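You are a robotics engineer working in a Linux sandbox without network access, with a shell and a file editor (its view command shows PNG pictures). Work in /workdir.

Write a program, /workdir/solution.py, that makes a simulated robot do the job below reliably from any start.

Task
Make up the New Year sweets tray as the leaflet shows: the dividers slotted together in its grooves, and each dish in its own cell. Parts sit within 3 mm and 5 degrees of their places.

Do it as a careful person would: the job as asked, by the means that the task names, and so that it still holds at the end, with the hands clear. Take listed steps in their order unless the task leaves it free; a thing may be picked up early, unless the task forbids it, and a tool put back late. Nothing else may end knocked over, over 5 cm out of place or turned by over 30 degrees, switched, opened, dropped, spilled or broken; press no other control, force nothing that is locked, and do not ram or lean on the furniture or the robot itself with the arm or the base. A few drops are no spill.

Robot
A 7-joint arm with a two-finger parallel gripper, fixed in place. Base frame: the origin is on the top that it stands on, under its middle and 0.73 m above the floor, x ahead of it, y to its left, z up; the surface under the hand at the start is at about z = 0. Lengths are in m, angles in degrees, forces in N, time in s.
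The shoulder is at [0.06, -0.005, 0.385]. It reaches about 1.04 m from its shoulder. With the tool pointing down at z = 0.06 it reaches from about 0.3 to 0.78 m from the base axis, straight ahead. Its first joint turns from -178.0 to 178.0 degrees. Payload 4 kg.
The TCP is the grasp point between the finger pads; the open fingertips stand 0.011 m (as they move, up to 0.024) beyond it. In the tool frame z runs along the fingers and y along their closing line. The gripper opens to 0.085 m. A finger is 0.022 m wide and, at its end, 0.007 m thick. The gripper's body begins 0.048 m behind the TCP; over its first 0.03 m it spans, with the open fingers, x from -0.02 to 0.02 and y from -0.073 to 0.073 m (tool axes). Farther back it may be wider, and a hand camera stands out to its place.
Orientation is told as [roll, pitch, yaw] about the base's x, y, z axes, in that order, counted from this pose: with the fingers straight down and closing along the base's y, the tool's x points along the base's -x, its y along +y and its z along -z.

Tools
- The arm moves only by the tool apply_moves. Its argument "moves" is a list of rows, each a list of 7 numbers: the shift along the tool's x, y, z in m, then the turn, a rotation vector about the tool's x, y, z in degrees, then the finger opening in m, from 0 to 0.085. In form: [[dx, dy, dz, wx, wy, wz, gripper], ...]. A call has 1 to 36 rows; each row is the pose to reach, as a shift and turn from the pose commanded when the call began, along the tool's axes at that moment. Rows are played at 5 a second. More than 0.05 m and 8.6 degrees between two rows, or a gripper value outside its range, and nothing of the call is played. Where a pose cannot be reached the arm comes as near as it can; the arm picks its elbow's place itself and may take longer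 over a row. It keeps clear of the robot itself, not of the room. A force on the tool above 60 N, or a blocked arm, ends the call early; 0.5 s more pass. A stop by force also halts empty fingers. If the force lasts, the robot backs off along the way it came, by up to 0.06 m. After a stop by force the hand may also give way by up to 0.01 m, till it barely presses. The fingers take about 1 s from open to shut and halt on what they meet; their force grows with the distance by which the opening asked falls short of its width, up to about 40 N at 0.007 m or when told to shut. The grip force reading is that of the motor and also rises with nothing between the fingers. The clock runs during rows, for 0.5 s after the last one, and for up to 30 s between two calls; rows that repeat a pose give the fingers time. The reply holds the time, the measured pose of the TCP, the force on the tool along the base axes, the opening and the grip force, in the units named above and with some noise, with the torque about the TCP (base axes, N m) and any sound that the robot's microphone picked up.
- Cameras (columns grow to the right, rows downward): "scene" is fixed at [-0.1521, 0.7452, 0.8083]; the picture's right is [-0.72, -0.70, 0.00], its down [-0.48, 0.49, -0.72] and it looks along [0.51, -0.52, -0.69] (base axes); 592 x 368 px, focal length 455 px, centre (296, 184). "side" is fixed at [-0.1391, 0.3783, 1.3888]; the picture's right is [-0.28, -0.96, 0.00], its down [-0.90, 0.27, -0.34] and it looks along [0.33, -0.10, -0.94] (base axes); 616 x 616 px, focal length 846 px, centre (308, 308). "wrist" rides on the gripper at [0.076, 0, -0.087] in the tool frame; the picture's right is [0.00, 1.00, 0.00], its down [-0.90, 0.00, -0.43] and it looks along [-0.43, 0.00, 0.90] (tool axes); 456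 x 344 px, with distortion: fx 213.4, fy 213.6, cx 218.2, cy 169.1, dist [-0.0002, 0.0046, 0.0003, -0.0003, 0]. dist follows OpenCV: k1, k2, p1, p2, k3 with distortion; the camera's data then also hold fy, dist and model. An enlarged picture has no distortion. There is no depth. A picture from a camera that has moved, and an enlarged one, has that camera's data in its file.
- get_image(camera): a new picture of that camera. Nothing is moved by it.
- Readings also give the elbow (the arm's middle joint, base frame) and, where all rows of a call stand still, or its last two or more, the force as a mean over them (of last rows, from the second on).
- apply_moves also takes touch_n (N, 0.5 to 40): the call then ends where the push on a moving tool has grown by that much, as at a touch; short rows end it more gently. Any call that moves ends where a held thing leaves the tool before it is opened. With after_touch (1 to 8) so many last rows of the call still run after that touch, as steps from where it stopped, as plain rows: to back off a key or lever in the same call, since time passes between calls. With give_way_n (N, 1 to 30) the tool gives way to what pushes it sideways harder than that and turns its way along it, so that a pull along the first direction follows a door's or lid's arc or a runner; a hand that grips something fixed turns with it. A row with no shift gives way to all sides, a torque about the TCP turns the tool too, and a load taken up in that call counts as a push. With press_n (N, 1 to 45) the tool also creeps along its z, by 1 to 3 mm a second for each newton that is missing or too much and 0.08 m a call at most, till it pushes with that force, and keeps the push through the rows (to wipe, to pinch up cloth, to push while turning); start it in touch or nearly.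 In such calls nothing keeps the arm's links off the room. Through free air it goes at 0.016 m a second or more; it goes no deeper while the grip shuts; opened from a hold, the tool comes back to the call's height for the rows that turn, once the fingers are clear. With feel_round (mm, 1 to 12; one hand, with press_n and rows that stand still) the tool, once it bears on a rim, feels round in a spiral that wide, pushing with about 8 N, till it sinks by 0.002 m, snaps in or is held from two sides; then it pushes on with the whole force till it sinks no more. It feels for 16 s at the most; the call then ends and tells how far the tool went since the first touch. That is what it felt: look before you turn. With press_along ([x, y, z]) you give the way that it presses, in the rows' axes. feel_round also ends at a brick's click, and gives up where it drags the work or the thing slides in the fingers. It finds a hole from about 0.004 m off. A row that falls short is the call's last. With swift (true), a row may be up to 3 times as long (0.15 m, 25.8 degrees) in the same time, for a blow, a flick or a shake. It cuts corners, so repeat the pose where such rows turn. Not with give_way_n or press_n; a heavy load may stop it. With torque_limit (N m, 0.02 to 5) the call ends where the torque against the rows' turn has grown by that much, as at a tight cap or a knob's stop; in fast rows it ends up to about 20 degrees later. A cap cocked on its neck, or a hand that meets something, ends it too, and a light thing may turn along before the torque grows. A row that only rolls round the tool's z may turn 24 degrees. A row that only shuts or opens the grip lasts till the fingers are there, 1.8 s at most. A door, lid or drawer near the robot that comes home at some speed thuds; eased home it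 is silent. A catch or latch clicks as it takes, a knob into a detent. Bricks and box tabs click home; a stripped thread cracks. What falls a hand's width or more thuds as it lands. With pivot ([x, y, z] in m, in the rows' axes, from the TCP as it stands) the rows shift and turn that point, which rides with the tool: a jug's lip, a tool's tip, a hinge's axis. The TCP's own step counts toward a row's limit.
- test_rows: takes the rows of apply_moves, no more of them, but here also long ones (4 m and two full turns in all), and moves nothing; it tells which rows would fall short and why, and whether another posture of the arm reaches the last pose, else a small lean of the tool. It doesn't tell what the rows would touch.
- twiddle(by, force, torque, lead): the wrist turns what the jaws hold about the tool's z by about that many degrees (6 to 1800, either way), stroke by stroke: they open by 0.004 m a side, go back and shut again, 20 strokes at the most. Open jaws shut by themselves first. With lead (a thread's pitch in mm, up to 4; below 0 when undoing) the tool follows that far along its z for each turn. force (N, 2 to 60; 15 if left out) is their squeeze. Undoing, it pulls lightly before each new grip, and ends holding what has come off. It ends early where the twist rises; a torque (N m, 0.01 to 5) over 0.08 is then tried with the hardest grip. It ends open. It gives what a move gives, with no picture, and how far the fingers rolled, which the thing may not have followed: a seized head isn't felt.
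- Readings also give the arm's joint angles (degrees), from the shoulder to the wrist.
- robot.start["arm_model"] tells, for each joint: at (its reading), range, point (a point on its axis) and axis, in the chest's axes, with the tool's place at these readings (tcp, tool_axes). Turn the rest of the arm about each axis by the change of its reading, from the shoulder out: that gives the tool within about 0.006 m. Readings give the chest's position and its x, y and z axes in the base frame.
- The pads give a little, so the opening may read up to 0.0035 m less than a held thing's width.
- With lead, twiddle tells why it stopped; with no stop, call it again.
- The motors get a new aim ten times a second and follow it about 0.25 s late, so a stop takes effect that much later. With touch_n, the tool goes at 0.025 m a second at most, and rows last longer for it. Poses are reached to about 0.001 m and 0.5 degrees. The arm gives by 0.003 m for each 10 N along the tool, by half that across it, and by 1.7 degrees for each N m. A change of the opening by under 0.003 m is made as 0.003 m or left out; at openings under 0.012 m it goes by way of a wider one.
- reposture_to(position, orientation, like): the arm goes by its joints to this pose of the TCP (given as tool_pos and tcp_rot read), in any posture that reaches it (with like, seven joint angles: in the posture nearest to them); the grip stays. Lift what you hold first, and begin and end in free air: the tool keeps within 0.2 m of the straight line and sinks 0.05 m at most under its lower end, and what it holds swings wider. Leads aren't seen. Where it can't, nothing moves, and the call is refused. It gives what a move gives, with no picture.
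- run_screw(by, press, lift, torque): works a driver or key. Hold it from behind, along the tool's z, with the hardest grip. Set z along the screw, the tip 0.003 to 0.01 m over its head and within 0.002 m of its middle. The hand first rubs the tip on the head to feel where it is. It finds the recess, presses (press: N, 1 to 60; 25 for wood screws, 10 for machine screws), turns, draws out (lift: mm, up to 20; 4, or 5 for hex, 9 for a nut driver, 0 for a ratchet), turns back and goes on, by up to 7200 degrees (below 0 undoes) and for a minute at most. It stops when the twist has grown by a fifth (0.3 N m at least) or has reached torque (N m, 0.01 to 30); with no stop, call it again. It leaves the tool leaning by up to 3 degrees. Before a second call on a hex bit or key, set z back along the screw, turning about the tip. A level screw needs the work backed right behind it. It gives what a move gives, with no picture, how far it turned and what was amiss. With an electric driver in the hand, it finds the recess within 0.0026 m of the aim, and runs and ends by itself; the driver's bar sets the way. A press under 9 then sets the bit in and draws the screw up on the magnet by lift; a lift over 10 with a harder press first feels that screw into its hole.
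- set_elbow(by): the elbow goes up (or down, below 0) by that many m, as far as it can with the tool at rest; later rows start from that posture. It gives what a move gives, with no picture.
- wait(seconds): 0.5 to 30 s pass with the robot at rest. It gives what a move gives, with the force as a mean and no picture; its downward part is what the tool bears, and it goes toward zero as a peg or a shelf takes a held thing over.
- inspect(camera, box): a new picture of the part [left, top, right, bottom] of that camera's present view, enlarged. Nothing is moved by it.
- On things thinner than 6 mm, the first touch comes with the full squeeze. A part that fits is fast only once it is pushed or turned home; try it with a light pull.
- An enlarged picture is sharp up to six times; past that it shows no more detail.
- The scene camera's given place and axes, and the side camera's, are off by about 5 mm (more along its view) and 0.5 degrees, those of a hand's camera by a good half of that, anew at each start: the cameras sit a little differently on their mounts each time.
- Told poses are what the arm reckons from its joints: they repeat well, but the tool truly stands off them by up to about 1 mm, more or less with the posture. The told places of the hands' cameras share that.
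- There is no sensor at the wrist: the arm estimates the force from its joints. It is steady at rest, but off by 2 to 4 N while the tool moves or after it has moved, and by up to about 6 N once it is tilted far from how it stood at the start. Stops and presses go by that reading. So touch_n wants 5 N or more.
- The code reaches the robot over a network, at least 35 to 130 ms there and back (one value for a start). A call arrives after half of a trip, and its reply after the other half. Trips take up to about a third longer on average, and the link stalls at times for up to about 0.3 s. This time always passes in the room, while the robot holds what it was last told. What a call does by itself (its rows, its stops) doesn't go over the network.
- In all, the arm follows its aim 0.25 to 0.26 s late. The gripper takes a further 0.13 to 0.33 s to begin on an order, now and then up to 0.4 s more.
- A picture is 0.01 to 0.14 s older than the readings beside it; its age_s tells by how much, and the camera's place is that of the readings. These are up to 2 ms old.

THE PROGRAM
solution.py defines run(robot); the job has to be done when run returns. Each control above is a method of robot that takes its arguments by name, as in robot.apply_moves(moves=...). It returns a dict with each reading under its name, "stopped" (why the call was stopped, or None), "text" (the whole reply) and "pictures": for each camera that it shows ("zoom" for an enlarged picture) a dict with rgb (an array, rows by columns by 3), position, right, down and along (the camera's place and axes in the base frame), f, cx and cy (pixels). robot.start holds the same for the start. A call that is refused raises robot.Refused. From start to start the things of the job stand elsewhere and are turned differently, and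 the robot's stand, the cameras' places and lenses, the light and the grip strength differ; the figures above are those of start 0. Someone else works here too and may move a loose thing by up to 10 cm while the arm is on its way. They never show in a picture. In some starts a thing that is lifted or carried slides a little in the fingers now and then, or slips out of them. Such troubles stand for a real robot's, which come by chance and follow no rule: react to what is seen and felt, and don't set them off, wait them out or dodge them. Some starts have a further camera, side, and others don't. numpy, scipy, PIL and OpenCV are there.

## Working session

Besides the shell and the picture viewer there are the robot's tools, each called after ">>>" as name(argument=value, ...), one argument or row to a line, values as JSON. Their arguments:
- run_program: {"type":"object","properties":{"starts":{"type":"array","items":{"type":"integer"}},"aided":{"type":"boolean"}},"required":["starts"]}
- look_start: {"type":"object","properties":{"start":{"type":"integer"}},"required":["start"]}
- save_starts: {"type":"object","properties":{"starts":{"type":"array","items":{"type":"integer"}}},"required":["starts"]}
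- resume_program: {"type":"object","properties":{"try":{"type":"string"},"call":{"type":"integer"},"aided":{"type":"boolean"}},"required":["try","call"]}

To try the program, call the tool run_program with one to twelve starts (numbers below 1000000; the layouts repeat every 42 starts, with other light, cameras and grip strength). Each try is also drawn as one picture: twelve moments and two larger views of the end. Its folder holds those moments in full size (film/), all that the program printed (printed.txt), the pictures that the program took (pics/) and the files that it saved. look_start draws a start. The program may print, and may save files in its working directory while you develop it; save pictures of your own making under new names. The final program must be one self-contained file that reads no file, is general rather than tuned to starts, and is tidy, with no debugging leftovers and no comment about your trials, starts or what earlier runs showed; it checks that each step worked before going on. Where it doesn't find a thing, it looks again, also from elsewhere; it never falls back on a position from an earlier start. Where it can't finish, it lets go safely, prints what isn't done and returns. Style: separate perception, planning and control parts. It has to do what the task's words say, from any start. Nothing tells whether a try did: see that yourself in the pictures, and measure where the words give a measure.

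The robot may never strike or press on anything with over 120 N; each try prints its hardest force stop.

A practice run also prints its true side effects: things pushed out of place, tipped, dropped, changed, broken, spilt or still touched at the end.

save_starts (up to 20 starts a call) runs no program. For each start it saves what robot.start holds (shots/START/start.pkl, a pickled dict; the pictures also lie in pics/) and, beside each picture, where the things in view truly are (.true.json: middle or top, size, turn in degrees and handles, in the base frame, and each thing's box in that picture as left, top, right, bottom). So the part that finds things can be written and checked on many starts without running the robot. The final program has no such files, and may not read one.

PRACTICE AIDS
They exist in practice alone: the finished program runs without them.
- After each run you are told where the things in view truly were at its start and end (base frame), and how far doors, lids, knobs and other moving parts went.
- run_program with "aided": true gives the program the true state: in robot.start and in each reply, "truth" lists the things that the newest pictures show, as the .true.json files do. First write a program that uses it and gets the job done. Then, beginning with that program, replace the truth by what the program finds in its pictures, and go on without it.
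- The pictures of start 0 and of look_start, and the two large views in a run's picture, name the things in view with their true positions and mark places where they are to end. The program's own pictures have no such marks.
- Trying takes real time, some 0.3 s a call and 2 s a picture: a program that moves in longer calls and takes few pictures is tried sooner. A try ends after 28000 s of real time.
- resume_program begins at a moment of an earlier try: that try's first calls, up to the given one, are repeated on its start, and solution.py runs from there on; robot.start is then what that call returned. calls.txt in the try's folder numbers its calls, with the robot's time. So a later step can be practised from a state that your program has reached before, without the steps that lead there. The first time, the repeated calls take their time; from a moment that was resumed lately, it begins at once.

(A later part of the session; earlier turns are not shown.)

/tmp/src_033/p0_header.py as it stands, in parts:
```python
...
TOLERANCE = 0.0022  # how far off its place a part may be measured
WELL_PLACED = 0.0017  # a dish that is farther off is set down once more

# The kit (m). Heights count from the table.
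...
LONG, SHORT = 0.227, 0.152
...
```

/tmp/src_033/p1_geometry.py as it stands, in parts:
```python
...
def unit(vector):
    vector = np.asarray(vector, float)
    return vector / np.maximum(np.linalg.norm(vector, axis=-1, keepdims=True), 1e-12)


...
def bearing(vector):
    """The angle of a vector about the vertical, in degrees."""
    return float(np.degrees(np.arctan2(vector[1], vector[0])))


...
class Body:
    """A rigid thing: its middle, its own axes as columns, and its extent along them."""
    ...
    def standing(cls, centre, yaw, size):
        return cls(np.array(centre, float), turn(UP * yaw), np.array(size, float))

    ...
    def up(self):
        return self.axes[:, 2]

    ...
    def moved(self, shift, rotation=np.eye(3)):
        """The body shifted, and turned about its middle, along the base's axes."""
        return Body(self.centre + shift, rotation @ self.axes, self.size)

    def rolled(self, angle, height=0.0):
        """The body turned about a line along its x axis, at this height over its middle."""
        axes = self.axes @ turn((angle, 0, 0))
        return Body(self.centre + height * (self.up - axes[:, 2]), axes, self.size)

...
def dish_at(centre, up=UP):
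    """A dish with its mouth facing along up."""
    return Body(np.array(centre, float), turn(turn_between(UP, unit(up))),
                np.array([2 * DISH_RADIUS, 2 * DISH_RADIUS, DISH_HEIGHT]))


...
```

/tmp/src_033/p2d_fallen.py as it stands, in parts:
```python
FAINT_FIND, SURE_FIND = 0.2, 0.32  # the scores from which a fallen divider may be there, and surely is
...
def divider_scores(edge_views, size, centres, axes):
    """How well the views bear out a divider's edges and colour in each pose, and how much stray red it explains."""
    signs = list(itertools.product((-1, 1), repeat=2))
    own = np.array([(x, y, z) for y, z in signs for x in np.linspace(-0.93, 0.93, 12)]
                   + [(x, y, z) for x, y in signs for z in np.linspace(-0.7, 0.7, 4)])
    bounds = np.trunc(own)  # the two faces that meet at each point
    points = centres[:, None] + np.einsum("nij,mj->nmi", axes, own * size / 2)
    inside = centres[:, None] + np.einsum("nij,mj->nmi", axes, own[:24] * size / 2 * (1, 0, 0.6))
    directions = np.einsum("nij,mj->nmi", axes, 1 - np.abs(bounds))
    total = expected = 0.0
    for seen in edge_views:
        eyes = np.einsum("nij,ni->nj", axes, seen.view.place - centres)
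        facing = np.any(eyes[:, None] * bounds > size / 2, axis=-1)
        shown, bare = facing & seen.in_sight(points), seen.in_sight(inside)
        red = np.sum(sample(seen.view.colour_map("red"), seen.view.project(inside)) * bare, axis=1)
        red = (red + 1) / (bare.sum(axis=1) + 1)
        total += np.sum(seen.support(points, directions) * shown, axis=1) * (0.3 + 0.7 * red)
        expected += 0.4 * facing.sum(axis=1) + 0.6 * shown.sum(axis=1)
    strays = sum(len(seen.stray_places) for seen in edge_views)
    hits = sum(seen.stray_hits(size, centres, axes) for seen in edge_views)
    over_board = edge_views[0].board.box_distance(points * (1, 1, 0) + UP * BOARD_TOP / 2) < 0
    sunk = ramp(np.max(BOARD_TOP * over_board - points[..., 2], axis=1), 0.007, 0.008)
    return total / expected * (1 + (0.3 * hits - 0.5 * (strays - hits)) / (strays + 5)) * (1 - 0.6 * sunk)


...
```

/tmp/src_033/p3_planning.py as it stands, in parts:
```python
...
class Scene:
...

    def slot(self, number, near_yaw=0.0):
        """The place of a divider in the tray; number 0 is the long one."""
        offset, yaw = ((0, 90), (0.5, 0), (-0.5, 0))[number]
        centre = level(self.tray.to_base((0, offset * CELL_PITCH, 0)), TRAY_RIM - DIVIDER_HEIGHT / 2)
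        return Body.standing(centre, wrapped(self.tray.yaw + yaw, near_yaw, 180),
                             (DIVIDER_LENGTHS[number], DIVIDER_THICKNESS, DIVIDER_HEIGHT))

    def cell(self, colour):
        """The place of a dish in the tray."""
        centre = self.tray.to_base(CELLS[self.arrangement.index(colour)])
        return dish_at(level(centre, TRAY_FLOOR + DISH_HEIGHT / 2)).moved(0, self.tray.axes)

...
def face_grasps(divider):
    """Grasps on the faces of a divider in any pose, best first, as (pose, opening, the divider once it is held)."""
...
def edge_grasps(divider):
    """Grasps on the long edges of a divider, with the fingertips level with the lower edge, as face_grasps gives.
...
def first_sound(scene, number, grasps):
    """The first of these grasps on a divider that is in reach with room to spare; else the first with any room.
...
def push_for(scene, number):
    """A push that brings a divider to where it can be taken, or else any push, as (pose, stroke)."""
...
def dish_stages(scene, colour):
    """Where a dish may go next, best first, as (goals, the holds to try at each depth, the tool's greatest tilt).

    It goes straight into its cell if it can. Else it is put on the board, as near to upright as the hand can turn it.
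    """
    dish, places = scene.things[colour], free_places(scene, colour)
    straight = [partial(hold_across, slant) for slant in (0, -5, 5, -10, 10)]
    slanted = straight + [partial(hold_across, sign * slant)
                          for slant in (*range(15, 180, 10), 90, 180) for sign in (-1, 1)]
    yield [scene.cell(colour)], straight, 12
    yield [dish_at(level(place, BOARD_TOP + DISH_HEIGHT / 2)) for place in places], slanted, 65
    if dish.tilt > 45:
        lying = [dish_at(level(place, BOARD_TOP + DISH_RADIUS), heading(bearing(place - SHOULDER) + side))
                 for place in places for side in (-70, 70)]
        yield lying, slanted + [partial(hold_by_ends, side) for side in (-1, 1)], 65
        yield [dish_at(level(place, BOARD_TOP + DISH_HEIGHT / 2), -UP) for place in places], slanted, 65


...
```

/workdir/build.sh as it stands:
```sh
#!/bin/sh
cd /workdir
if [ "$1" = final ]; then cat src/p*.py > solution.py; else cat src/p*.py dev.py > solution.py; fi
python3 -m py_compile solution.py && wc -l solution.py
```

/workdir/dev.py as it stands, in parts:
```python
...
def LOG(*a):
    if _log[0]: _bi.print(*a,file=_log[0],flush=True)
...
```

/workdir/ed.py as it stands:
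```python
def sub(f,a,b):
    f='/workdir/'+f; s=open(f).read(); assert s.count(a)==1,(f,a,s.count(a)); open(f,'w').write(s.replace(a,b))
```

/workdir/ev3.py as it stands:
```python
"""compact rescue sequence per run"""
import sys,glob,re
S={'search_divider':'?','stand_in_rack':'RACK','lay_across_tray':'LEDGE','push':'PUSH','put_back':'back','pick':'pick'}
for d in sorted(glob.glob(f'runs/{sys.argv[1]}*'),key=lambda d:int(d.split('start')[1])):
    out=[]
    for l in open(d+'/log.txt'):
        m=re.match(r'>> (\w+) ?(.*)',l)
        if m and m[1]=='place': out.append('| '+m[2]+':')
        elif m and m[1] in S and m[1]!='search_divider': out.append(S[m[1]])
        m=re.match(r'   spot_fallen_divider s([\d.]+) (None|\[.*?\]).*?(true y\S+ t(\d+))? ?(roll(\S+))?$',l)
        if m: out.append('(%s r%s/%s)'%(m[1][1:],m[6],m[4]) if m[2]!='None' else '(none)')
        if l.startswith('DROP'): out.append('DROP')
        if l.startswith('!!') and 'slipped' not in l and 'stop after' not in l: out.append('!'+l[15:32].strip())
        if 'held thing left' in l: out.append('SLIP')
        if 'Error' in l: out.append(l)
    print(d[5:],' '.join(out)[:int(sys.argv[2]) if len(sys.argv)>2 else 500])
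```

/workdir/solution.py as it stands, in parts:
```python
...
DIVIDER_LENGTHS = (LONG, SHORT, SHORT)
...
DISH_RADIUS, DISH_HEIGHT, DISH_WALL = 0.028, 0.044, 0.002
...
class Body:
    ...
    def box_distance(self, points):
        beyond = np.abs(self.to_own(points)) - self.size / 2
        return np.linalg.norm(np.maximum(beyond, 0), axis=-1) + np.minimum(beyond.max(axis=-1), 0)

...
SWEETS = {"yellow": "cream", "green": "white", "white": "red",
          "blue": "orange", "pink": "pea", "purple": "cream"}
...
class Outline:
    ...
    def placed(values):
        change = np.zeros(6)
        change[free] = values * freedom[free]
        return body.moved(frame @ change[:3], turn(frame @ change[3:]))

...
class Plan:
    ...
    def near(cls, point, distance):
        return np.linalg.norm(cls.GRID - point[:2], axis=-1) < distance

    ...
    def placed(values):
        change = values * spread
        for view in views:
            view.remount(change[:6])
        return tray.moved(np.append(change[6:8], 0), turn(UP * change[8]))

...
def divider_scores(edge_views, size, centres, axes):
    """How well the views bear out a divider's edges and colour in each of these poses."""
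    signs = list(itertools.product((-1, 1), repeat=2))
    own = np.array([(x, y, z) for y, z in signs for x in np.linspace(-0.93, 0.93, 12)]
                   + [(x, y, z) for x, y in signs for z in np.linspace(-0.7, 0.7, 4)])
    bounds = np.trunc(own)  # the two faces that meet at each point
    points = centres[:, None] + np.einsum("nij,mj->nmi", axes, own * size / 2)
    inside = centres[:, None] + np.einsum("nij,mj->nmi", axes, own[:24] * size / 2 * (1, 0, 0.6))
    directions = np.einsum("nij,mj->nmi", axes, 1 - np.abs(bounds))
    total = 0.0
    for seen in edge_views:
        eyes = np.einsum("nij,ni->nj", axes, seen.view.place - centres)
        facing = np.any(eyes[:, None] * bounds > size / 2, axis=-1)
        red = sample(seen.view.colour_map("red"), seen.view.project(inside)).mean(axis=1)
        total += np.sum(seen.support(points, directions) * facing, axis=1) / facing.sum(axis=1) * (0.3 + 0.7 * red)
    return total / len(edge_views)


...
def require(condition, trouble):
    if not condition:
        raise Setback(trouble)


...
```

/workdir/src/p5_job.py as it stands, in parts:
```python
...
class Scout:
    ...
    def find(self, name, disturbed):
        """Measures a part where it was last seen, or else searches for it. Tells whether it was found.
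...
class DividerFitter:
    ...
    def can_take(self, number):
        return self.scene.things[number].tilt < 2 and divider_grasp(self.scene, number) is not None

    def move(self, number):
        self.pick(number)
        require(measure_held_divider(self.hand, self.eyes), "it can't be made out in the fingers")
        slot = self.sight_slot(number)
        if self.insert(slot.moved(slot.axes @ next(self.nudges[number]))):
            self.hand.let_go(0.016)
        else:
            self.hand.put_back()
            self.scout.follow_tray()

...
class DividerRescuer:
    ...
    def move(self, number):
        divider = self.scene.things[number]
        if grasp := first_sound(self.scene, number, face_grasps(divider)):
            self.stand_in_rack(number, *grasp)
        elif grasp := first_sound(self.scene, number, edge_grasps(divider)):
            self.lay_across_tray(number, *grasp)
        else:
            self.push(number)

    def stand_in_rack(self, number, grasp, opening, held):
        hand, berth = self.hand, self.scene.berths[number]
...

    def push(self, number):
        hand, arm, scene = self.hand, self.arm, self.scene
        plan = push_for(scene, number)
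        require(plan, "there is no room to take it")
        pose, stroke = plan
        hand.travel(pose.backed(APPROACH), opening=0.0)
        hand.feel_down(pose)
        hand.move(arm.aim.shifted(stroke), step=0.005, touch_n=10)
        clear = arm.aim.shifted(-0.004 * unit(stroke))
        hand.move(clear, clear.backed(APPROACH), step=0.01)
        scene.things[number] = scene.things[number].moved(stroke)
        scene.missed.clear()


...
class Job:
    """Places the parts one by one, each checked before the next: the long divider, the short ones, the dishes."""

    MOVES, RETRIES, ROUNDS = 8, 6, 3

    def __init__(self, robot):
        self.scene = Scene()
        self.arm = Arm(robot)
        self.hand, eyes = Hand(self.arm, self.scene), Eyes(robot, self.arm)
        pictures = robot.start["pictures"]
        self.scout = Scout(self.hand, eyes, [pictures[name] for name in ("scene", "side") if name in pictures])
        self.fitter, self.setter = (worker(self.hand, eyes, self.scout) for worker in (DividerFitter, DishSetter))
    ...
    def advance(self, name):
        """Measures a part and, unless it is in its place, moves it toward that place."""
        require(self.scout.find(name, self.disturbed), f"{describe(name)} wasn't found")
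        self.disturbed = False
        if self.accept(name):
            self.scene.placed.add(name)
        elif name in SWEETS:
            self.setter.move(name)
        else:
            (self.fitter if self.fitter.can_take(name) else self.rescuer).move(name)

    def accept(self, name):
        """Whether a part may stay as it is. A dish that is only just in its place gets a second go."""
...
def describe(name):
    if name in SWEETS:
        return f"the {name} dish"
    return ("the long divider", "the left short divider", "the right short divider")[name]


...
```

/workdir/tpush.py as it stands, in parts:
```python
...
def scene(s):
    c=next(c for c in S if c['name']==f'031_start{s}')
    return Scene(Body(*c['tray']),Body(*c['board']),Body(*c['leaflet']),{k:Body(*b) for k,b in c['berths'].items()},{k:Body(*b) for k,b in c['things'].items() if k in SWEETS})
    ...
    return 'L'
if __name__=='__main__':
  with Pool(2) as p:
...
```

```bash
cd /workdir && grep spot_fallen runs/034_start17/log.txt | cut -c1-130 | head -3; cat > tpush2.py <<'EOF'
from tpush import *
D17=dict(yellow=(.427,.635),green=(.45,-.183),white=(.333,.419),blue=(.325,.671),pink=(.423,.412),purple=(.327,.535))
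def case(a):
    x,y,z,roll,drop=a; sc=scene(9); sc.things={k:dish_at(np.array([*p,.034])) for k,p in D17.items() if k not in drop}
    sc.things.update({1:sc.berths[1],2:sc.berths[2]})
    sc.things[0]=Body.standing(np.array([x,y,z]),-90,(LONG,.005,.03)).rolled(roll); out=''
    for step in range(5):
        d=sc.things[0]
        if first_sound(sc,0,face_grasps(d)): return out+'F'
        if first_sound(sc,0,edge_grasps(d)): return out+'E'
        p=push_for(sc,0)
        if not p: return out+'X'
        out+='p%d@%.0f '%(1e3*np.linalg.norm(p[1]),bearing(p[1])); sc.things[0]=d.moved(p[1]-.007*unit(p[1]))
    return out+'L'
if __name__=='__main__':
    d=Body.standing(np.zeros(3),-90,(LONG,.005,.03)).rolled(60); s=np.sign(d.up[0])
    A=[(x,y,z,s*r,drop) for x,y,z,r in((.409,.26,.0215,60),(.409,.26,.0215,-120),(.4085,.26,.021,68),(.409,.235,.0215,60)) for drop in ((),('pink',))]
    with Pool(2) as p:
        for a,r in zip(A,p.map(case,A,chunksize=1)): print(a,r)
EOF
export OMP_NUM_THREADS=1 OPENBLAS_NUM_THREADS=1; time python3 tpush2.py
```

```text
   spot_fallen_divider s0.51 [408.1 259.2 20.1] y90.06 t56.8@-0 err[0.1 -0.8 -0.9] true y-90 t60 roll57
   spot_fallen_divider s0.55 [406.6 259.6 22.6] y-90.01 t68.9@-0 err[-1.4 -0.4 1.6] true y-90 t60 roll-69
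   spot_fallen_divider s0.54 [406.5 259.1 22.5] y-89.96 t67.6@-0 err[-1.5 -0.9 1.5] true y-90 t60 roll-68
(0.409, 0.26, 0.0215, np.float64(-60.0), ()) X
(0.409, 0.26, 0.0215, np.float64(-60.0), ('pink',)) p47@90 E
(0.409, 0.26, 0.0215, np.float64(120.0), ()) X
(0.409, 0.26, 0.0215, np.float64(120.0), ('pink',)) p47@90 E
(0.4085, 0.26, 0.021, np.float64(-68.0), ()) X
(0.4085, 0.26, 0.021, np.float64(-68.0), ('pink',)) p47@90 E
(0.409, 0.235, 0.0215, np.float64(-60.0), ()) p47@-90 E
(0.409, 0.235, 0.0215, np.float64(-60.0), ('pink',)) p47@-90 E
real	0m26.425s
user	0m45.606s
sys	0m0.128s
```

```bash
cd /workdir && python3 - <<'EOF'
from ed import sub
f='src/p5_job.py'
sub(f,'''    def move(self, number):
        divider = self.scene.things[number]
        if grasp := first_sound(self.scene, number, face_grasps(divider)):''','''    def move(self, number):
        """Tells whether there was room for any of these."""
        divider = self.scene.things[number]
        if grasp := first_sound(self.scene, number, face_grasps(divider)):''')
sub(f,'''        else:
            self.push(number)
''','''        elif push := push_for(self.scene, number):
            self.push(number, *push)
        else:
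            return False
        return True
''')
sub(f,'''    def push(self, number):
        hand, arm, scene = self.hand, self.arm, self.scene
        plan = push_for(scene, number)
        require(plan, "there is no room to take it")
        pose, stroke = plan
''','''    def push(self, number, pose, stroke):
        hand, arm, scene = self.hand, self.arm, self.scene
''')
sub(f,'''        else:
            (self.fitter if self.fitter.can_take(name) else self.rescuer).move(name)
''','''        elif self.fitter.can_take(name):
            self.fitter.move(name)
        elif not self.rescuer.move(name):
            self.make_room(name)

    def make_room(self, number):
        """Sets aside a dish that hems in a fallen divider."""
        colour = self.scene.dish_beside(number)
        require(colour, f"there is no room to take {describe(number)}")
        require(self.scout.find(colour, self.disturbed), f"{describe(colour)} wasn't found")
        self.setter.move(colour)
''')
sub(f,"MOVES, RETRIES, ROUNDS = 8, 6, 3","MOVES, RETRIES, ROUNDS = 10, 6, 3")
f='src/p3_planning.py'
sub(f,'''    def slot(self, number, near_yaw=0.0):''','''    def dish_beside(self, number):
        """The colour of the loose dish that stands nearest to a divider; None where none is near."""
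        gaps = {name: self.things[number].box_distance(thing.centre) - DISH_RADIUS
                for name, thing in self.things.items() if name in SWEETS and name not in self.placed}
        return min((name for name in gaps if gaps[name] < 0.05), key=gaps.get, default=None)

    def slot(self, number, near_yaw=0.0):''')
sub(f,'''    It goes straight into its cell if it can. Else it is put on the board, as near to upright as the hand can turn it.
''','''    It goes straight into its cell if it can and the dividers are in. Else it is put on the board, as near to upright
    as the hand can turn it.
''')
sub(f,'''    yield [scene.cell(colour)], straight, 12
''','''    if scene.placed.issuperset(range(len(DIVIDER_LENGTHS))):
        yield [scene.cell(colour)], straight, 12
''')
sub('ev3.py',"'pick':'pick'}","'pick':'pick','make_room':'ROOM'}")
EOF
cat src/p*.py dev.py x_slip.py > solution.py; echo "SEED=7; KINDS=(False,); SHARE=.9; STOP=False" >> solution.py; python3 -m py_compile solution.py && echo ok; cp -r src /tmp/src_035
```

```text
ok
```

>>> run_program(
  starts=[17,59],
  aided=true,
)

```text
start 17: the program ran to its end; ended at 1024 s after 541 calls; force stops 0; side effects: none; picture: runs/035_start17/film.png
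truly, at the start (base frame, m): long divider middle [0.44, 0.245, 0.031], turned -90.0 degrees; short divider middle [0.37, 0.025, 0.031], turned 0.0 degrees; short divider middle [0.37, -0.035, 0.031], turned 0.0 degrees; yellow sweets dish middle [0.427, 0.635, 0.034], turned 18.0 degrees; green sweets dish middle [0.45, -0.183, 0.034], turned 39.0 degrees; white sweets dish middle [0.333, 0.419, 0.034], turned 26.0 degrees; blue sweets dish middle [0.325, 0.671, 0.034], turned -9.0 degrees; pink sweets dish middle [0.423, 0.412, 0.034], turned 11.0 degrees; purple sweets dish middle [0.327, 0.535, 0.034], turned 151.0 degrees; sweets tray leaflet middle [0.59, 0.245, 0.133], turned -90.0 degrees; lacquer sweets tray middle [0.313, 0.245, 0.033], turned -90.0 degrees; sweets board middle [0.325, 0.245, 0.013], turned -90.0 degrees
truly, at the end (base frame, m): long divider middle [0.319, 0.246, 0.039], turned 90.0 degrees; short divider middle [0.319, 0.284, 0.039], turned 0.0 degrees; short divider middle [0.319, 0.209, 0.039], turned -180.0 degrees; yellow sweets dish middle [0.357, 0.321, 0.046], turned -13.0 degrees; green sweets dish middle [0.356, 0.245, 0.046], turned 99.0 degrees; white sweets dish middle [0.357, 0.171, 0.046], turned 27.0 degrees; blue sweets dish middle [0.282, 0.321, 0.046], turned -23.0 degrees; pink sweets dish middle [0.281, 0.245, 0.046], turned -4.0 degrees; purple sweets dish middle [0.283, 0.17, 0.046], turned 136.0 degrees; lacquer sweets tray middle [0.319, 0.246, 0.033], turned -90.0 degrees; sweets board middle [0.325, 0.245, 0.013], turned -90.0 degrees; sweets tray leaflet middle [0.59, 0.245, 0.133], turned -90.0 degrees
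The dividers and the dishes are in their places.

start 59: the program ran to its end; ended at 843 s after 440 calls; force stops 0; side effects: none; picture: runs/035_start59/film.png
truly, at the start (base frame, m): long divider middle [0.44, 0.245, 0.031], turned -90.0 degrees; short divider middle [0.37, 0.025, 0.031], turned 0.0 degrees; short divider middle [0.37, -0.035, 0.031], turned 0.0 degrees; yellow sweets dish middle [0.427, 0.635, 0.034], turned 18.0 degrees; green sweets dish middle [0.45, -0.183, 0.034], turned 39.0 degrees; white sweets dish middle [0.333, 0.419, 0.034], turned 26.0 degrees; blue sweets dish middle [0.325, 0.671, 0.034], turned -9.0 degrees; pink sweets dish middle [0.423, 0.412, 0.034], turned 11.0 degrees; purple sweets dish middle [0.327, 0.535, 0.034], turned 151.0 degrees; sweets tray leaflet middle [0.59, 0.245, 0.133], turned -90.0 degrees; lacquer sweets tray middle [0.313, 0.245, 0.033], turned -90.0 degrees; sweets board middle [0.325, 0.245, 0.013], turned -90.0 degrees
truly, at the end (base frame, m): long divider middle [0.313, 0.245, 0.039], turned 90.0 degrees; short divider middle [0.313, 0.282, 0.039], turned 180.0 degrees; short divider middle [0.313, 0.208, 0.039], turned 0.0 degrees; yellow sweets dish middle [0.351, 0.32, 0.046], turned 3.0 degrees; green sweets dish middle [0.351, 0.245, 0.046], turned 99.0 degrees; white sweets dish middle [0.351, 0.17, 0.046], turned 26.0 degrees; blue sweets dish middle [0.276, 0.32, 0.046], turned -24.0 degrees; pink sweets dish middle [0.275, 0.245, 0.046], turned 11.0 degrees; purple sweets dish middle [0.277, 0.17, 0.046], turned 136.0 degrees; lacquer sweets tray middle [0.313, 0.245, 0.033], turned -90.0 degrees; sweets board middle [0.325, 0.245, 0.013], turned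 -90.0 degrees; sweets tray leaflet middle [0.59, 0.245, 0.133], turned -90.0 degrees
The dividers and the dishes are in their places.
```

```bash
cd /workdir && cp /tmp/final_030.py solution.py; python3 ev3.py 035 620
```

```text
035_start17 | 0: pick DROP (.54 r57/59) ROOM pick (.63 r-56/59) PUSH (.60 r64/60) LEDGE (.71 r90/90) RACK pick | 1: pick DROP (.57 r-90/89) (.59 r90/89) RACK pick back pick | 2: pick DROP (.78 r-90/90) LEDGE (.67 r-90/90) RACK pick | yellow: pick !sn't where it was pick | green: pick | white: pick | blue: pick | pink: pick | purple: pick
035_start59 | 0: pick DROP (.65 r-90/90) (.58 r90/90) LEDGE (.74 r90/90) RACK pick | 1: pick DROP (.74 r-126/123) LEDGE (.63 r-90/90) RACK pick | 2: pick DROP (.46 r-0/0) pick | yellow: pick | green: pick | white: pick | blue: pick | pink: pick | purple: pick
```

```bash
cd /workdir && grep -n "lacqu" runs/035_start17/log.txt | sed -E 's/(#[0-9]+ [a-z0-9]+).*(lacqu[^ ]*).*/\1 \2/' | head; n=$(grep -n "lacqu\[31[5-9]" runs/035_start17/log.txt | head -1 | cut -d: -f1); sed -n "$((n-22)),$((n))p" runs/035_start17/log.txt | cut -c1-150
```

```text
343:#195 t427 lacqu[318,246,33]y-90
344:#196 t429 lacqu[319,246,33]y-90
   spot_fallen_divider s0.57 [310.1 257.7 57.4] y174.56 t90.0@-95 err[0.1 -0.3 -0.6] true y-5 t89 roll-90
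>> examine 1
#183 t399 n0 [312.9 287.8 188.6] [-0.1,0.1,0.8] F[-1,0,1] w85.1/0  
#184 t401 n4 [310.3 258.0 189.3] [0.1,-0.2,-2.4] F[0,1,0] w84.8/0  
#185 insp  
#186 t404 n15 [310.3 257.8 189.7] [-0.1,0.2,-87.0] F[0,0,1] w85.1/0  
#187 insp  
#188 t409 n19 [310.1 257.0 188.9] [-0.2,0.0,-177.2] F[1,1,0] w84.8/0  
#189 insp  
#190 t412 n15 [310.4 257.7 188.5] [-0.3,0.0,97.9] F[0,1,-1] w84.8/0  
#191 insp  
>> follow_tray
   fit fit_tray tray_contours share 0.95 d[-0.2 -0.5 0.0] [312.4 244.3 33.0] y-0.14 t0.0@0 err[-0.6 -0.7 0.0] true y-90 t0
   spot_fallen_divider s0.59 [309.9 257.2 57.6] y-5.34 t90.0@-95 err[-0.1 -0.8 -0.4] true y-5 t89 roll90
>> accept 1
   offset 1 41.61
>> move 1
>> stand_in_rack 1
#192 t417 n0 [310.7 258.6 188.7] [-0.4,-0.1,97.9] F[-1,0,1] w85.1/0  
#193 t422 n23 [296.6 238.0 104.2] [-54.0,-24.2,-172.9] F[-3,2,2] w77.9/0  
>> take 1
#194 t425 n8T [285.0 264.7 86.4] [-54.2,-23.8,-172.8] F[-3,3,3] w77.9/0  
#195 t427 n3 [281.1 264.7 86.1] [-54.3,-24.4,-172.8] F[-8,2,2] w5.2/36  long[317,246,39]y90 short[316,275,64]y-20t48 short[370,-35,31]y0 lacqu[318,246
```

```bash
cd /workdir && ./build.sh final && awk 'length>120{print FILENAME": "FNR": "length}' solution.py; python3 - <<'EOF'
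import ast,re,collections
s=open('solution.py').read(); t=ast.parse(s)
defs=[n.name for n in ast.walk(t) if isinstance(n,(ast.FunctionDef,ast.ClassDef))]
for n in t.body:
    if isinstance(n,ast.Assign): defs+=[x.id for g in n.targets for x in ast.walk(g) if isinstance(x,ast.Name)]
    if isinstance(n,(ast.Import,ast.ImportFrom)): defs+=[a.asname or a.name for a in n.names]
c=collections.Counter(re.findall(r'\w+',s)); print('unused:',[d for d in defs if c[d]<2])
for f in [n for n in ast.walk(t) if isinstance(n,ast.FunctionDef)]:
    st={x.id for x in ast.walk(f) if isinstance(x,ast.Name) and isinstance(x.ctx,ast.Store)}|{a.arg for a in f.args.args}; ld={x.id for x in ast.walk(f) if isinstance(x,ast.Name) and isinstance(x.ctx,ast.Load)}
    if st-ld-{'_','self','cls'}: print(f.name,st-ld-{'_','self','cls'})
print(re.findall(r'.*\b(?:open\(|truth|pickle|LOG|debug|TODO|trial)\b.*',s)); print(len(re.findall(r'print\(',s)),'prints')
EOF
grep -n -B3 -A4 "^FAINT_FIND" solution.py; cp solution.py /tmp/final_036.py; cp -r src /tmp/src_036
```

```text
2182 solution.py
unused: ['run']
[]
2 prints
858-    return {colour: settled(views, dish, colour, support) for colour, dish in dishes.items()}
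859-
860-
861:FAINT_FIND, SURE_FIND = 0.2, 0.32  # the scores from which a fallen divider may be there, and surely is
862-FEWEST_STRAYS = 10  # samples of stray red that are worth following
863-
864-
865-class EdgeView:
```

```bash
cd /workdir && python3 - <<'EOF'
from ed import sub
c='''FAINT_FIND, SURE_FIND = 0.2, 0.32  # the scores from which a fallen divider may be there, and surely is
FEWEST_STRAYS = 10  # samples of stray red that are worth following
'''
sub('src/p2d_fallen.py',c+'\n\n','')
a='WELL_PLACED = 0.0017  # a dish that is farther off is set down once more\n'
sub('src/p0_header.py',a,a+c)
sub('src/p2d_fallen.py','''"""How well the views bear out a divider's edges and colour in each pose, and how much stray red it explains."""''',
'''"""How well the views bear out a divider's edges and colour in each of these poses.

    A pose gains by the stray red that it accounts for, and loses where it would be sunk into the board.
    """''')
sub('src/p5_job.py','''    def move(self, number):
        """Tells whether there was room for any of these."""''','''    def move(self, number):
        """Takes one such step. Tells whether there was room for any."""''')
EOF
./build.sh final && awk 'length>120{print FNR": "length}' solution.py; grep -n -B4 "^class EdgeView" solution.py; cp solution.py /tmp/final_036.py; rm -rf /tmp/src_036; cp -r src /tmp/src_036
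```

```text
2183 solution.py
859-            dishes[colour] = dish
860-    return {colour: settled(views, dish, colour, support) for colour, dish in dishes.items()}
861-
862-
863:class EdgeView:
```

>>> run_program(
  starts=[202,204,206,207,208,209,213,218,223,230,236,241],
)

```text
start 202: the program ran to its end; ended at 655 s after 356 calls; force stops 0; side effects: none; picture: runs/036_start202/film.png
truly, at the start (base frame, m): long divider middle [0.44, 0.245, 0.031], turned -90.0 degrees; short divider middle [0.37, 0.025, 0.031], turned 0.0 degrees; short divider middle [0.37, -0.035, 0.031], turned 0.0 degrees; yellow sweets dish middle [0.314, 0.665, 0.034], turned 126.0 degrees; green sweets dish middle [0.402, -0.154, 0.034], turned -179.0 degrees; white sweets dish middle [0.34, 0.44, 0.034], turned -90.0 degrees; blue sweets dish middle [0.438, 0.63, 0.034], turned -31.0 degrees; pink sweets dish middle [0.43, 0.44, 0.034], turned -90.0 degrees; purple sweets dish middle [0.305, 0.541, 0.034], turned 139.0 degrees; sweets tray leaflet middle [0.59, 0.245, 0.133], turned -90.0 degrees; lacquer sweets tray middle [0.313, 0.245, 0.033], turned -90.0 degrees; sweets board middle [0.325, 0.245, 0.013], turned -90.0 degrees
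truly, at the end (base frame, m): long divider middle [0.313, 0.245, 0.039], turned -90.0 degrees; short divider middle [0.313, 0.282, 0.039], turned 0.0 degrees; short divider middle [0.313, 0.208, 0.039], turned 0.0 degrees; yellow sweets dish middle [0.351, 0.32, 0.046], turned 111.0 degrees; green sweets dish middle [0.351, 0.245, 0.046], turned -119.0 degrees; white sweets dish middle [0.351, 0.17, 0.046], turned -85.0 degrees; blue sweets dish middle [0.277, 0.32, 0.046], turned -46.0 degrees; pink sweets dish middle [0.276, 0.245, 0.046], turned -90.0 degrees; purple sweets dish middle [0.276, 0.17, 0.046], turned 124.0 degrees; lacquer sweets tray middle [0.313, 0.245, 0.033], turned -90.0 degrees; sweets board middle [0.325, 0.245, 0.013], turned -90.0 degrees; sweets tray leaflet middle [0.59, 0.245, 0.133], turned -90.0 degrees
The dividers and the dishes are in their places.

start 204: the program ran to its end; ended at 540 s after 315 calls; force stops 0; side effects: none; picture: runs/036_start204/film.png
truly, at the start (base frame, m): long divider middle [0.44, 0.295, 0.031], turned -90.0 degrees; short divider middle [0.37, 0.075, 0.031], turned 0.0 degrees; short divider middle [0.37, 0.015, 0.031], turned 0.0 degrees; yellow sweets dish middle [0.43, 0.58, 0.034], turned -90.0 degrees; green sweets dish middle [0.315, -0.124, 0.034], turned -54.0 degrees; white sweets dish middle [0.34, 0.49, 0.034], turned -90.0 degrees; blue sweets dish middle [0.446, 0.686, 0.034], turned -13.0 degrees; pink sweets dish middle [0.43, 0.49, 0.034], turned -90.0 degrees; purple sweets dish middle [0.331, 0.606, 0.034], turned -145.0 degrees; sweets tray leaflet middle [0.59, 0.295, 0.133], turned -90.0 degrees; lacquer sweets tray middle [0.313, 0.295, 0.033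], turned -90.0 degrees; sweets board middle [0.325, 0.295, 0.013], turned -90.0 degrees
truly, at the end (base frame, m): long divider middle [0.313, 0.295, 0.039], turned -90.0 degrees; short divider middle [0.312, 0.332, 0.039], turned 0.0 degrees; short divider middle [0.312, 0.258, 0.039], turned 0.0 degrees; yellow sweets dish middle [0.35, 0.37, 0.046], turned -90.0 degrees; green sweets dish middle [0.35, 0.294, 0.046], turned 7.0 degrees; white sweets dish middle [0.35, 0.22, 0.046], turned -105.0 degrees; blue sweets dish middle [0.276, 0.37, 0.046], turned -28.0 degrees; pink sweets dish middle [0.275, 0.295, 0.046], turned -90.0 degrees; purple sweets dish middle [0.275, 0.221, 0.046], turned -160.0 degrees; lacquer sweets tray middle [0.313, 0.295, 0.033], turned -90.0 degrees; sweets board middle [0.325, 0.295, 0.013], turned -90.0 degrees; sweets tray leaflet middle [0.59, 0.295, 0.133], turned -90.0 degrees
The dividers and the dishes are in their places.

start 206: the program ran to its end; ended at 575 s after 318 calls; force stops 0; side effects: none; picture: runs/036_start206/film.png
truly, at the start (base frame, m): long divider middle [0.44, 0.145, 0.031], turned -90.0 degrees; short divider middle [0.37, -0.075, 0.031], turned 0.0 degrees; short divider middle [0.37, -0.135, 0.031], turned 0.0 degrees; yellow sweets dish middle [0.402, 0.423, 0.034], turned 129.0 degrees; green sweets dish middle [0.339, -0.216, 0.034], turned 0.0 degrees; white sweets dish middle [0.34, 0.34, 0.034], turned -90.0 degrees; blue sweets dish middle [0.425, 0.597, 0.028], turned -148.0 degrees; pink sweets dish middle [0.43, 0.34, 0.034], turned -90.0 degrees; purple sweets dish middle [0.33, 0.536, 0.034], turned 45.0 degrees; sweets tray leaflet middle [0.59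, 0.145, 0.133], turned -90.0 degrees; lacquer sweets tray middle [0.313, 0.145, 0.033], turned -90.0 degrees; sweets board middle [0.325, 0.145, 0.013], turned -90.0 degrees
truly, at the end (base frame, m): long divider middle [0.313, 0.145, 0.039], turned -90.0 degrees; short divider middle [0.313, 0.183, 0.039], turned 0.0 degrees; short divider middle [0.312, 0.108, 0.039], turned 0.0 degrees; yellow sweets dish middle [0.351, 0.22, 0.046], turned 129.0 degrees; green sweets dish middle [0.35, 0.145, 0.046], turned 0.0 degrees; white sweets dish middle [0.35, 0.07, 0.046], turned -90.0 degrees; blue sweets dish middle [0.276, 0.221, 0.046], turned -162.0 degrees; pink sweets dish middle [0.276, 0.144, 0.046], turned -90.0 degrees; purple sweets dish middle [0.275, 0.07, 0.046], turned 31.0 degrees; lacquer sweets tray middle [0.313, 0.145, 0.033], turned -90.0 degrees; sweets board middle [0.325, 0.145, 0.013], turned -90.0 degrees; sweets tray leaflet middle [0.59, 0.145, 0.133], turned -90.0 degrees
truly, parts that move: herb spinner crank turns from 0 (shut) to 360 (open) degrees: -0 at the start, -0 to -0 on the way, -0 at the end
The dividers and the dishes are in their places.

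start 207: the program ran to its end; ended at 537 s after 308 calls; force stops 0; side effects: none; picture: runs/036_start207/film.png
truly, at the start (base frame, m): long divider middle [0.44, 0.145, 0.031], turned -90.0 degrees; short divider middle [0.37, -0.075, 0.031], turned 0.0 degrees; short divider middle [0.37, -0.135, 0.031], turned 0.0 degrees; yellow sweets dish middle [0.43, 0.43, 0.034], turned -90.0 degrees; green sweets dish middle [0.437, -0.196, 0.034], turned -83.0 degrees; white sweets dish middle [0.308, 0.334, 0.034], turned -113.0 degrees; blue sweets dish middle [0.383, 0.547, 0.034], turned 5.0 degrees; pink sweets dish middle [0.43, 0.34, 0.034], turned -90.0 degrees; purple sweets dish middle [0.347, 0.445, 0.034], turned -173.0 degrees; sweets tray leaflet middle [0.59, 0.145, 0.133], turned -90.0 degrees; lacquer sweets tray middle [0.313, 0.145, 0.033], turned -90.0 degrees; sweets board middle [0.325, 0.145, 0.013], turned -90.0 degrees
truly, at the end (base frame, m): long divider middle [0.313, 0.145, 0.039], turned -90.0 degrees; short divider middle [0.313, 0.182, 0.039], turned 0.0 degrees; short divider middle [0.313, 0.108, 0.039], turned 0.0 degrees; yellow sweets dish middle [0.35, 0.221, 0.046], turned -90.0 degrees; green sweets dish middle [0.351, 0.145, 0.046], turned -98.0 degrees; white sweets dish middle [0.35, 0.069, 0.046], turned -120.0 degrees; blue sweets dish middle [0.275, 0.22, 0.046], turned -11.0 degrees; pink sweets dish middle [0.275, 0.145, 0.046], turned -95.0 degrees; purple sweets dish middle [0.275, 0.07, 0.046], turned -170.0 degrees; lacquer sweets tray middle [0.313, 0.145, 0.033], turned -90.0 degrees; sweets board middle [0.325, 0.145, 0.013], turned -90.0 degrees; sweets tray leaflet middle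 [0.59, 0.145, 0.133], turned -90.0 degrees
The dividers and the dishes are in their places.

start 208: the program ran to its end; ended at 596 s after 348 calls; force stops 0; side effects: none; picture: runs/036_start208/film.png
truly, at the start (base frame, m): long divider middle [0.44, 0.245, 0.031], turned -90.0 degrees; short divider middle [0.37, 0.025, 0.031], turned 0.0 degrees; short divider middle [0.37, -0.035, 0.031], turned 0.0 degrees; yellow sweets dish middle [0.43, 0.53, 0.034], turned -90.0 degrees; green sweets dish middle [0.347, -0.137, 0.034], turned -55.0 degrees; white sweets dish middle [0.325, 0.439, 0.034], turned 73.0 degrees; blue sweets dish middle [0.373, 0.695, 0.028], turned -64.0 degrees; pink sweets dish middle [0.43, 0.44, 0.034], turned -90.0 degrees; purple sweets dish middle [0.319, 0.577, 0.034], turned -37.0 degrees; sweets tray leaflet middle [0.59, 0.245, 0.133], turned -90.0 degrees
truly, at the end (base frame, m): long divider middle [0.313, 0.245, 0.039], turned -90.0 degrees; short divider middle [0.313, 0.282, 0.039], turned 0.0 degrees; short divider middle [0.313, 0.207, 0.039], turned 0.0 degrees; yellow sweets dish middle [0.351, 0.319, 0.046], turned -91.0 degrees; green sweets dish middle [0.35, 0.244, 0.046], turned 5.0 degrees; white sweets dish middle [0.35, 0.17, 0.046], turned 58.0 degrees; blue sweets dish middle [0.275, 0.32, 0.046], turned -35.0 degrees; pink sweets dish middle [0.276, 0.244, 0.046], turned -90.0 degrees; purple sweets dish middle [0.276, 0.17, 0.046], turned -52.0 degrees; lacquer sweets tray middle [0.313, 0.245, 0.033], turned -90.0 degrees; sweets board middle [0.325, 0.245, 0.013], turned -90.0 degrees; sweets tray leaflet middle [0.59, 0.245, 0.133], turned -90.0 degrees
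The dividers and the dishes are in their places.

start 209: the program ran to its end; ended at 550 s after 319 calls; force stops 0; side effects: none; picture: runs/036_start209/film.png
truly, at the start (base frame, m): long divider middle [0.44, 0.295, 0.031], turned -90.0 degrees; short divider middle [0.37, 0.075, 0.031], turned 0.0 degrees; short divider middle [0.37, 0.015, 0.031], turned 0.0 degrees; yellow sweets dish middle [0.43, 0.58, 0.034], turned -90.0 degrees; green sweets dish middle [0.448, -0.115, 0.034], turned -54.0 degrees; white sweets dish middle [0.34, 0.49, 0.034], turned -90.0 degrees; blue sweets dish middle [0.401, 0.703, 0.034], turned 175.0 degrees; pink sweets dish middle [0.441, 0.483, 0.034], turned -125.0 degrees; purple sweets dish middle [0.311, 0.613, 0.034], turned -87.0 degrees; lacquer sweets tray middle [0.313, 0.295, 0.033], turned -90.0 degrees; sweets board middle [0.325, 0.295, 0.013], turned -90.0 degrees; sweets tray leaflet middle [0.59, 0.295, 0.133], turned -90.0 degrees
truly, at the end (base frame, m): long divider middle [0.313, 0.295, 0.039], turned -90.0 degrees; short divider middle [0.313, 0.332, 0.039], turned 0.0 degrees; short divider middle [0.312, 0.258, 0.039], turned 0.0 degrees; yellow sweets dish middle [0.351, 0.37, 0.046], turned -90.0 degrees; green sweets dish middle [0.351, 0.295, 0.046], turned -10.0 degrees; white sweets dish middle [0.351, 0.22, 0.046], turned -105.0 degrees; blue sweets dish middle [0.275, 0.371, 0.046], turned 160.0 degrees; pink sweets dish middle [0.275, 0.295, 0.046], turned -125.0 degrees; purple sweets dish middle [0.276, 0.221, 0.046], turned -102.0 degrees; lacquer sweets tray middle [0.313, 0.295, 0.033], turned -90.0 degrees; sweets board middle [0.325, 0.295, 0.013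], turned -90.0 degrees; sweets tray leaflet middle [0.59, 0.295, 0.133], turned -90.0 degrees
truly, parts that move: herb spinner crank turns from 0 (shut) to 360 (open) degrees: -0 at the start, -0 to -0 on the way, -0 at the end
The dividers and the dishes are in their places.

start 213: the program ran to its end; ended at 529 s after 310 calls; force stops 0; side effects: none; picture: runs/036_start213/film.png
truly, at the start (base frame, m): long divider middle [0.44, 0.245, 0.031], turned -90.0 degrees; short divider middle [0.37, 0.025, 0.031], turned 0.0 degrees; short divider middle [0.37, -0.035, 0.031], turned 0.0 degrees; yellow sweets dish middle [0.43, 0.53, 0.034], turned -90.0 degrees; green sweets dish middle [0.357, -0.095, 0.034], turned -54.0 degrees; white sweets dish middle [0.34, 0.44, 0.034], turned -90.0 degrees; blue sweets dish middle [0.347, 0.65, 0.034], turned 80.0 degrees; pink sweets dish middle [0.416, 0.442, 0.034], turned 93.0 degrees; purple sweets dish middle [0.324, 0.547, 0.034], turned 6.0 degrees; sweets tray leaflet middle [0.593, 0.228, 0.133], turned -90.0 degrees; lacquer sweets tray middle [0.313, 0.245, 0.033], turned -90.0 degrees; sweets board middle [0.325, 0.245, 0.013], turned -90.0 degrees
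truly, at the end (base frame, m): long divider middle [0.313, 0.245, 0.039], turned -90.0 degrees; short divider middle [0.313, 0.282, 0.039], turned 0.0 degrees; short divider middle [0.314, 0.208, 0.039], turned 0.0 degrees; yellow sweets dish middle [0.351, 0.32, 0.046], turned -90.0 degrees; green sweets dish middle [0.351, 0.244, 0.046], turned 7.0 degrees; white sweets dish middle [0.351, 0.17, 0.046], turned -89.0 degrees; blue sweets dish middle [0.275, 0.32, 0.046], turned 58.0 degrees; pink sweets dish middle [0.276, 0.245, 0.046], turned 99.0 degrees; purple sweets dish middle [0.275, 0.17, 0.046], turned -10.0 degrees; lacquer sweets tray middle [0.313, 0.245, 0.033], turned -90.0 degrees; sweets board middle [0.325, 0.245, 0.013], turned -90.0 degrees; sweets tray leaflet middle [0.593, 0.228, 0.133], turned -90.0 degrees
truly, parts that move: herb spinner crank turns from 0 (shut) to 360 (open) degrees: -0 at the start, -0 to -0 on the way, -0 at the end
The dividers and the dishes are in their places.

start 218: the program ran to its end; ended at 516 s after 297 calls; force stops 0; side effects: none; picture: runs/036_start218/film.png
truly, at the start (base frame, m): long divider middle [0.44, 0.245, 0.031], turned -90.0 degrees; short divider middle [0.37, 0.025, 0.031], turned 0.0 degrees; short divider middle [0.37, -0.035, 0.031], turned 0.0 degrees; yellow sweets dish middle [0.43, 0.53, 0.034], turned -90.0 degrees; green sweets dish middle [0.416, -0.207, 0.028], turned -73.0 degrees; white sweets dish middle [0.34, 0.44, 0.034], turned -90.0 degrees; blue sweets dish middle [0.377, 0.673, 0.034], turned -147.0 degrees; pink sweets dish middle [0.43, 0.44, 0.034], turned -90.0 degrees; purple sweets dish middle [0.34, 0.53, 0.034], turned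 -90.0 degrees; sweets tray leaflet middle [0.59, 0.245, 0.133], turned -90.0 degrees; lacquer sweets tray middle [0.313, 0.245, 0.033], turned -90.0 degrees; sweets board middle [0.325, 0.245, 0.013], turned -90.0 degrees
truly, at the end (base frame, m): long divider middle [0.313, 0.245, 0.039], turned -90.0 degrees; short divider middle [0.313, 0.282, 0.039], turned 0.0 degrees; short divider middle [0.314, 0.208, 0.039], turned 0.0 degrees; yellow sweets dish middle [0.352, 0.32, 0.046], turned -90.0 degrees; green sweets dish middle [0.351, 0.244, 0.046], turned 60.0 degrees; white sweets dish middle [0.351, 0.17, 0.046], turned -90.0 degrees; blue sweets dish middle [0.275, 0.32, 0.046], turned -162.0 degrees; pink sweets dish middle [0.276, 0.245, 0.046], turned -89.0 degrees; purple sweets dish middle [0.277, 0.169, 0.046], turned -105.0 degrees; lacquer sweets tray middle [0.313, 0.245, 0.033], turned -90.0 degrees; sweets board middle [0.325, 0.245, 0.013], turned -90.0 degrees; sweets tray leaflet middle [0.59, 0.245, 0.133], turned -90.0 degrees
The dividers and the dishes are in their places.

start 223: the program ran to its end; ended at 592 s after 339 calls; force stops 0; side effects: none; picture: runs/036_start223/film.png
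truly, at the start (base frame, m): long divider middle [0.44, 0.245, 0.031], turned -90.0 degrees; short divider middle [0.37, 0.025, 0.031], turned 0.0 degrees; short divider middle [0.37, -0.035, 0.031], turned 0.0 degrees; yellow sweets dish middle [0.398, 0.571, 0.034], turned -26.0 degrees; green sweets dish middle [0.313, -0.132, 0.034], turned -10.0 degrees; white sweets dish middle [0.34, 0.44, 0.034], turned -90.0 degrees; blue sweets dish middle [0.399, 0.695, 0.028], turned 149.0 degrees; pink sweets dish middle [0.43, 0.44, 0.034], turned -90.0 degrees; purple sweets dish middle [0.316, 0.542, 0.034], turned 176.0 degrees; lacquer sweets tray middle [0.313, 0.245, 0.033], turned -90.0 degrees; sweets board middle [0.325, 0.245, 0.013], turned -90.0 degrees
truly, at the end (base frame, m): long divider middle [0.313, 0.245, 0.039], turned -90.0 degrees; short divider middle [0.313, 0.282, 0.039], turned 0.0 degrees; short divider middle [0.313, 0.207, 0.039], turned 0.0 degrees; yellow sweets dish middle [0.351, 0.32, 0.046], turned -41.0 degrees; green sweets dish middle [0.35, 0.245, 0.046], turned 50.0 degrees; white sweets dish middle [0.351, 0.17, 0.046], turned -90.0 degrees; blue sweets dish middle [0.275, 0.321, 0.046], turned 177.0 degrees; pink sweets dish middle [0.276, 0.245, 0.046], turned -90.0 degrees; purple sweets dish middle [0.275, 0.17, 0.046], turned 161.0 degrees; lacquer sweets tray middle [0.313, 0.245, 0.033], turned -90.0 degrees; sweets board middle [0.325, 0.245, 0.013], turned -90.0 degrees; sweets tray leaflet middle [0.59, 0.245, 0.133], turned -90.0 degrees
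truly, parts that move: herb spinner crank turns from 0 (shut) to 360 (open) degrees: -0 at the start, -0 to -0 on the way, -0 at the end
The dividers and the dishes are in their places.

start 230: the program ran to its end; ended at 518 s after 305 calls; force stops 0; side effects: none; picture: runs/036_start230/film.png
truly, at the start (base frame, m): long divider middle [0.44, 0.245, 0.031], turned -90.0 degrees; short divider middle [0.37, 0.025, 0.031], turned 0.0 degrees; short divider middle [0.37, -0.035, 0.031], turned 0.0 degrees; yellow sweets dish middle [0.343, 0.532, 0.034], turned -25.0 degrees; green sweets dish middle [0.309, -0.099, 0.034], turned 66.0 degrees; white sweets dish middle [0.34, 0.44, 0.034], turned -90.0 degrees; blue sweets dish middle [0.426, 0.647, 0.034], turned 79.0 degrees; pink sweets dish middle [0.43, 0.44, 0.034], turned -90.0 degrees; purple sweets dish middle [0.326, 0.625, 0.034], turned -178.0 degrees
truly, at the end (base frame, m): long divider middle [0.313, 0.245, 0.039], turned -90.0 degrees; short divider middle [0.314, 0.282, 0.039], turned 0.0 degrees; short divider middle [0.313, 0.207, 0.039], turned 0.0 degrees; yellow sweets dish middle [0.352, 0.32, 0.046], turned -40.0 degrees; green sweets dish middle [0.352, 0.244, 0.046], turned 126.0 degrees; white sweets dish middle [0.351, 0.17, 0.046], turned -90.0 degrees; blue sweets dish middle [0.276, 0.32, 0.046], turned 139.0 degrees; pink sweets dish middle [0.276, 0.244, 0.046], turned -91.0 degrees; purple sweets dish middle [0.276, 0.17, 0.046], turned 167.0 degrees; lacquer sweets tray middle [0.313, 0.245, 0.033], turned -90.0 degrees; sweets board middle [0.325, 0.245, 0.013], turned -90.0 degrees; sweets tray leaflet middle [0.59, 0.245, 0.133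], turned -90.0 degrees
truly, parts that move: herb spinner crank turns from 0 (shut) to 360 (open) degrees: -0 at the start, -0 to -0 on the way, -0 at the end
The dividers and the dishes are in their places.

start 236: the program ran to its end; ended at 513 s after 295 calls; force stops 0; side effects: none; picture: runs/036_start236/film.png
truly, at the start (base frame, m): long divider middle [0.44, 0.195, 0.031], turned -90.0 degrees; short divider middle [0.37, -0.025, 0.031], turned 0.0 degrees; short divider middle [0.37, -0.085, 0.031], turned 0.0 degrees; yellow sweets dish middle [0.315, 0.612, 0.034], turned -38.0 degrees; green sweets dish middle [0.425, -0.214, 0.034], turned -176.0 degrees; white sweets dish middle [0.34, 0.39, 0.034], turned -90.0 degrees; blue sweets dish middle [0.429, 0.48, 0.034], turned -49.0 degrees; pink sweets dish middle [0.43, 0.39, 0.034], turned -90.0 degrees; purple sweets dish middle [0.413, 0.579, 0.034], turned -81.0 degrees; sweets tray leaflet middle [0.59, 0.195, 0.133], turned -90.0 degrees; lacquer sweets tray middle [0.313, 0.195, 0.033], turned -90.0 degrees; sweets board middle [0.325, 0.195, 0.013], turned -90.0 degrees
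truly, at the end (base frame, m): long divider middle [0.313, 0.195, 0.039], turned -90.0 degrees; short divider middle [0.313, 0.232, 0.039], turned 0.0 degrees; short divider middle [0.313, 0.158, 0.039], turned 0.0 degrees; yellow sweets dish middle [0.351, 0.27, 0.046], turned -53.0 degrees; green sweets dish middle [0.351, 0.195, 0.046], turned -116.0 degrees; white sweets dish middle [0.35, 0.121, 0.046], turned -90.0 degrees; blue sweets dish middle [0.275, 0.27, 0.046], turned -49.0 degrees; pink sweets dish middle [0.276, 0.196, 0.046], turned -90.0 degrees; purple sweets dish middle [0.276, 0.121, 0.046], turned -96.0 degrees; lacquer sweets tray middle [0.313, 0.195, 0.033], turned -90.0 degrees; sweets board middle [0.325, 0.195, 0.013], turned -90.0 degrees; sweets tray leaflet middle [0.59, 0.195, 0.133], turned -90.0 degrees
The dividers and the dishes are in their places.

start 241: the program ran to its end; ended at 744 s after 355 calls; force stops 0; side effects: none; picture: runs/036_start241/film.png
truly, at the start (base frame, m): long divider middle [0.44, 0.145, 0.031], turned -90.0 degrees; short divider middle [0.37, -0.075, 0.031], turned 0.0 degrees; short divider middle [0.37, -0.135, 0.031], turned 0.0 degrees; yellow sweets dish middle [0.426, 0.463, 0.034], turned 56.0 degrees; green sweets dish middle [0.305, -0.215, 0.034], turned 78.0 degrees; white sweets dish middle [0.34, 0.34, 0.034], turned -90.0 degrees; blue sweets dish middle [0.306, 0.51, 0.034], turned -34.0 degrees; pink sweets dish middle [0.43, 0.34, 0.034], turned -90.0 degrees; purple sweets dish middle [0.34, 0.43, 0.034], turned -90.0 degrees; lacquer sweets tray middle [0.313, 0.145, 0.033], turned -90.0 degrees; sweets board middle [0.325, 0.145, 0.013],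 turned -90.0 degrees
truly, at the end (base frame, m): long divider middle [0.313, 0.145, 0.039], turned -90.0 degrees; short divider middle [0.314, 0.183, 0.039], turned 0.0 degrees; short divider middle [0.409, -0.136, 0.031], turned 0.0 degrees; yellow sweets dish middle [0.426, 0.463, 0.034], turned 56.0 degrees; green sweets dish middle [0.305, -0.215, 0.034], turned 78.0 degrees; white sweets dish middle [0.34, 0.34, 0.034], turned -90.0 degrees; blue sweets dish middle [0.306, 0.51, 0.034], turned -34.0 degrees; pink sweets dish middle [0.43, 0.34, 0.034], turned -90.0 degrees; purple sweets dish middle [0.34, 0.43, 0.034], turned -90.0 degrees; sweets board middle [0.325, 0.145, 0.013], turned -90.0 degrees; lacquer sweets tray middle [0.313, 0.145, 0.033], turned -90.0 degrees; sweets tray leaflet middle [0.59, 0.145, 0.133], turned -90.0 degrees
Stopped: the right short divider wouldn't go into its place. Not done: the right short divider, the yellow dish, the green dish, the white dish, the blue dish, the pink dish, the purple dish.
```

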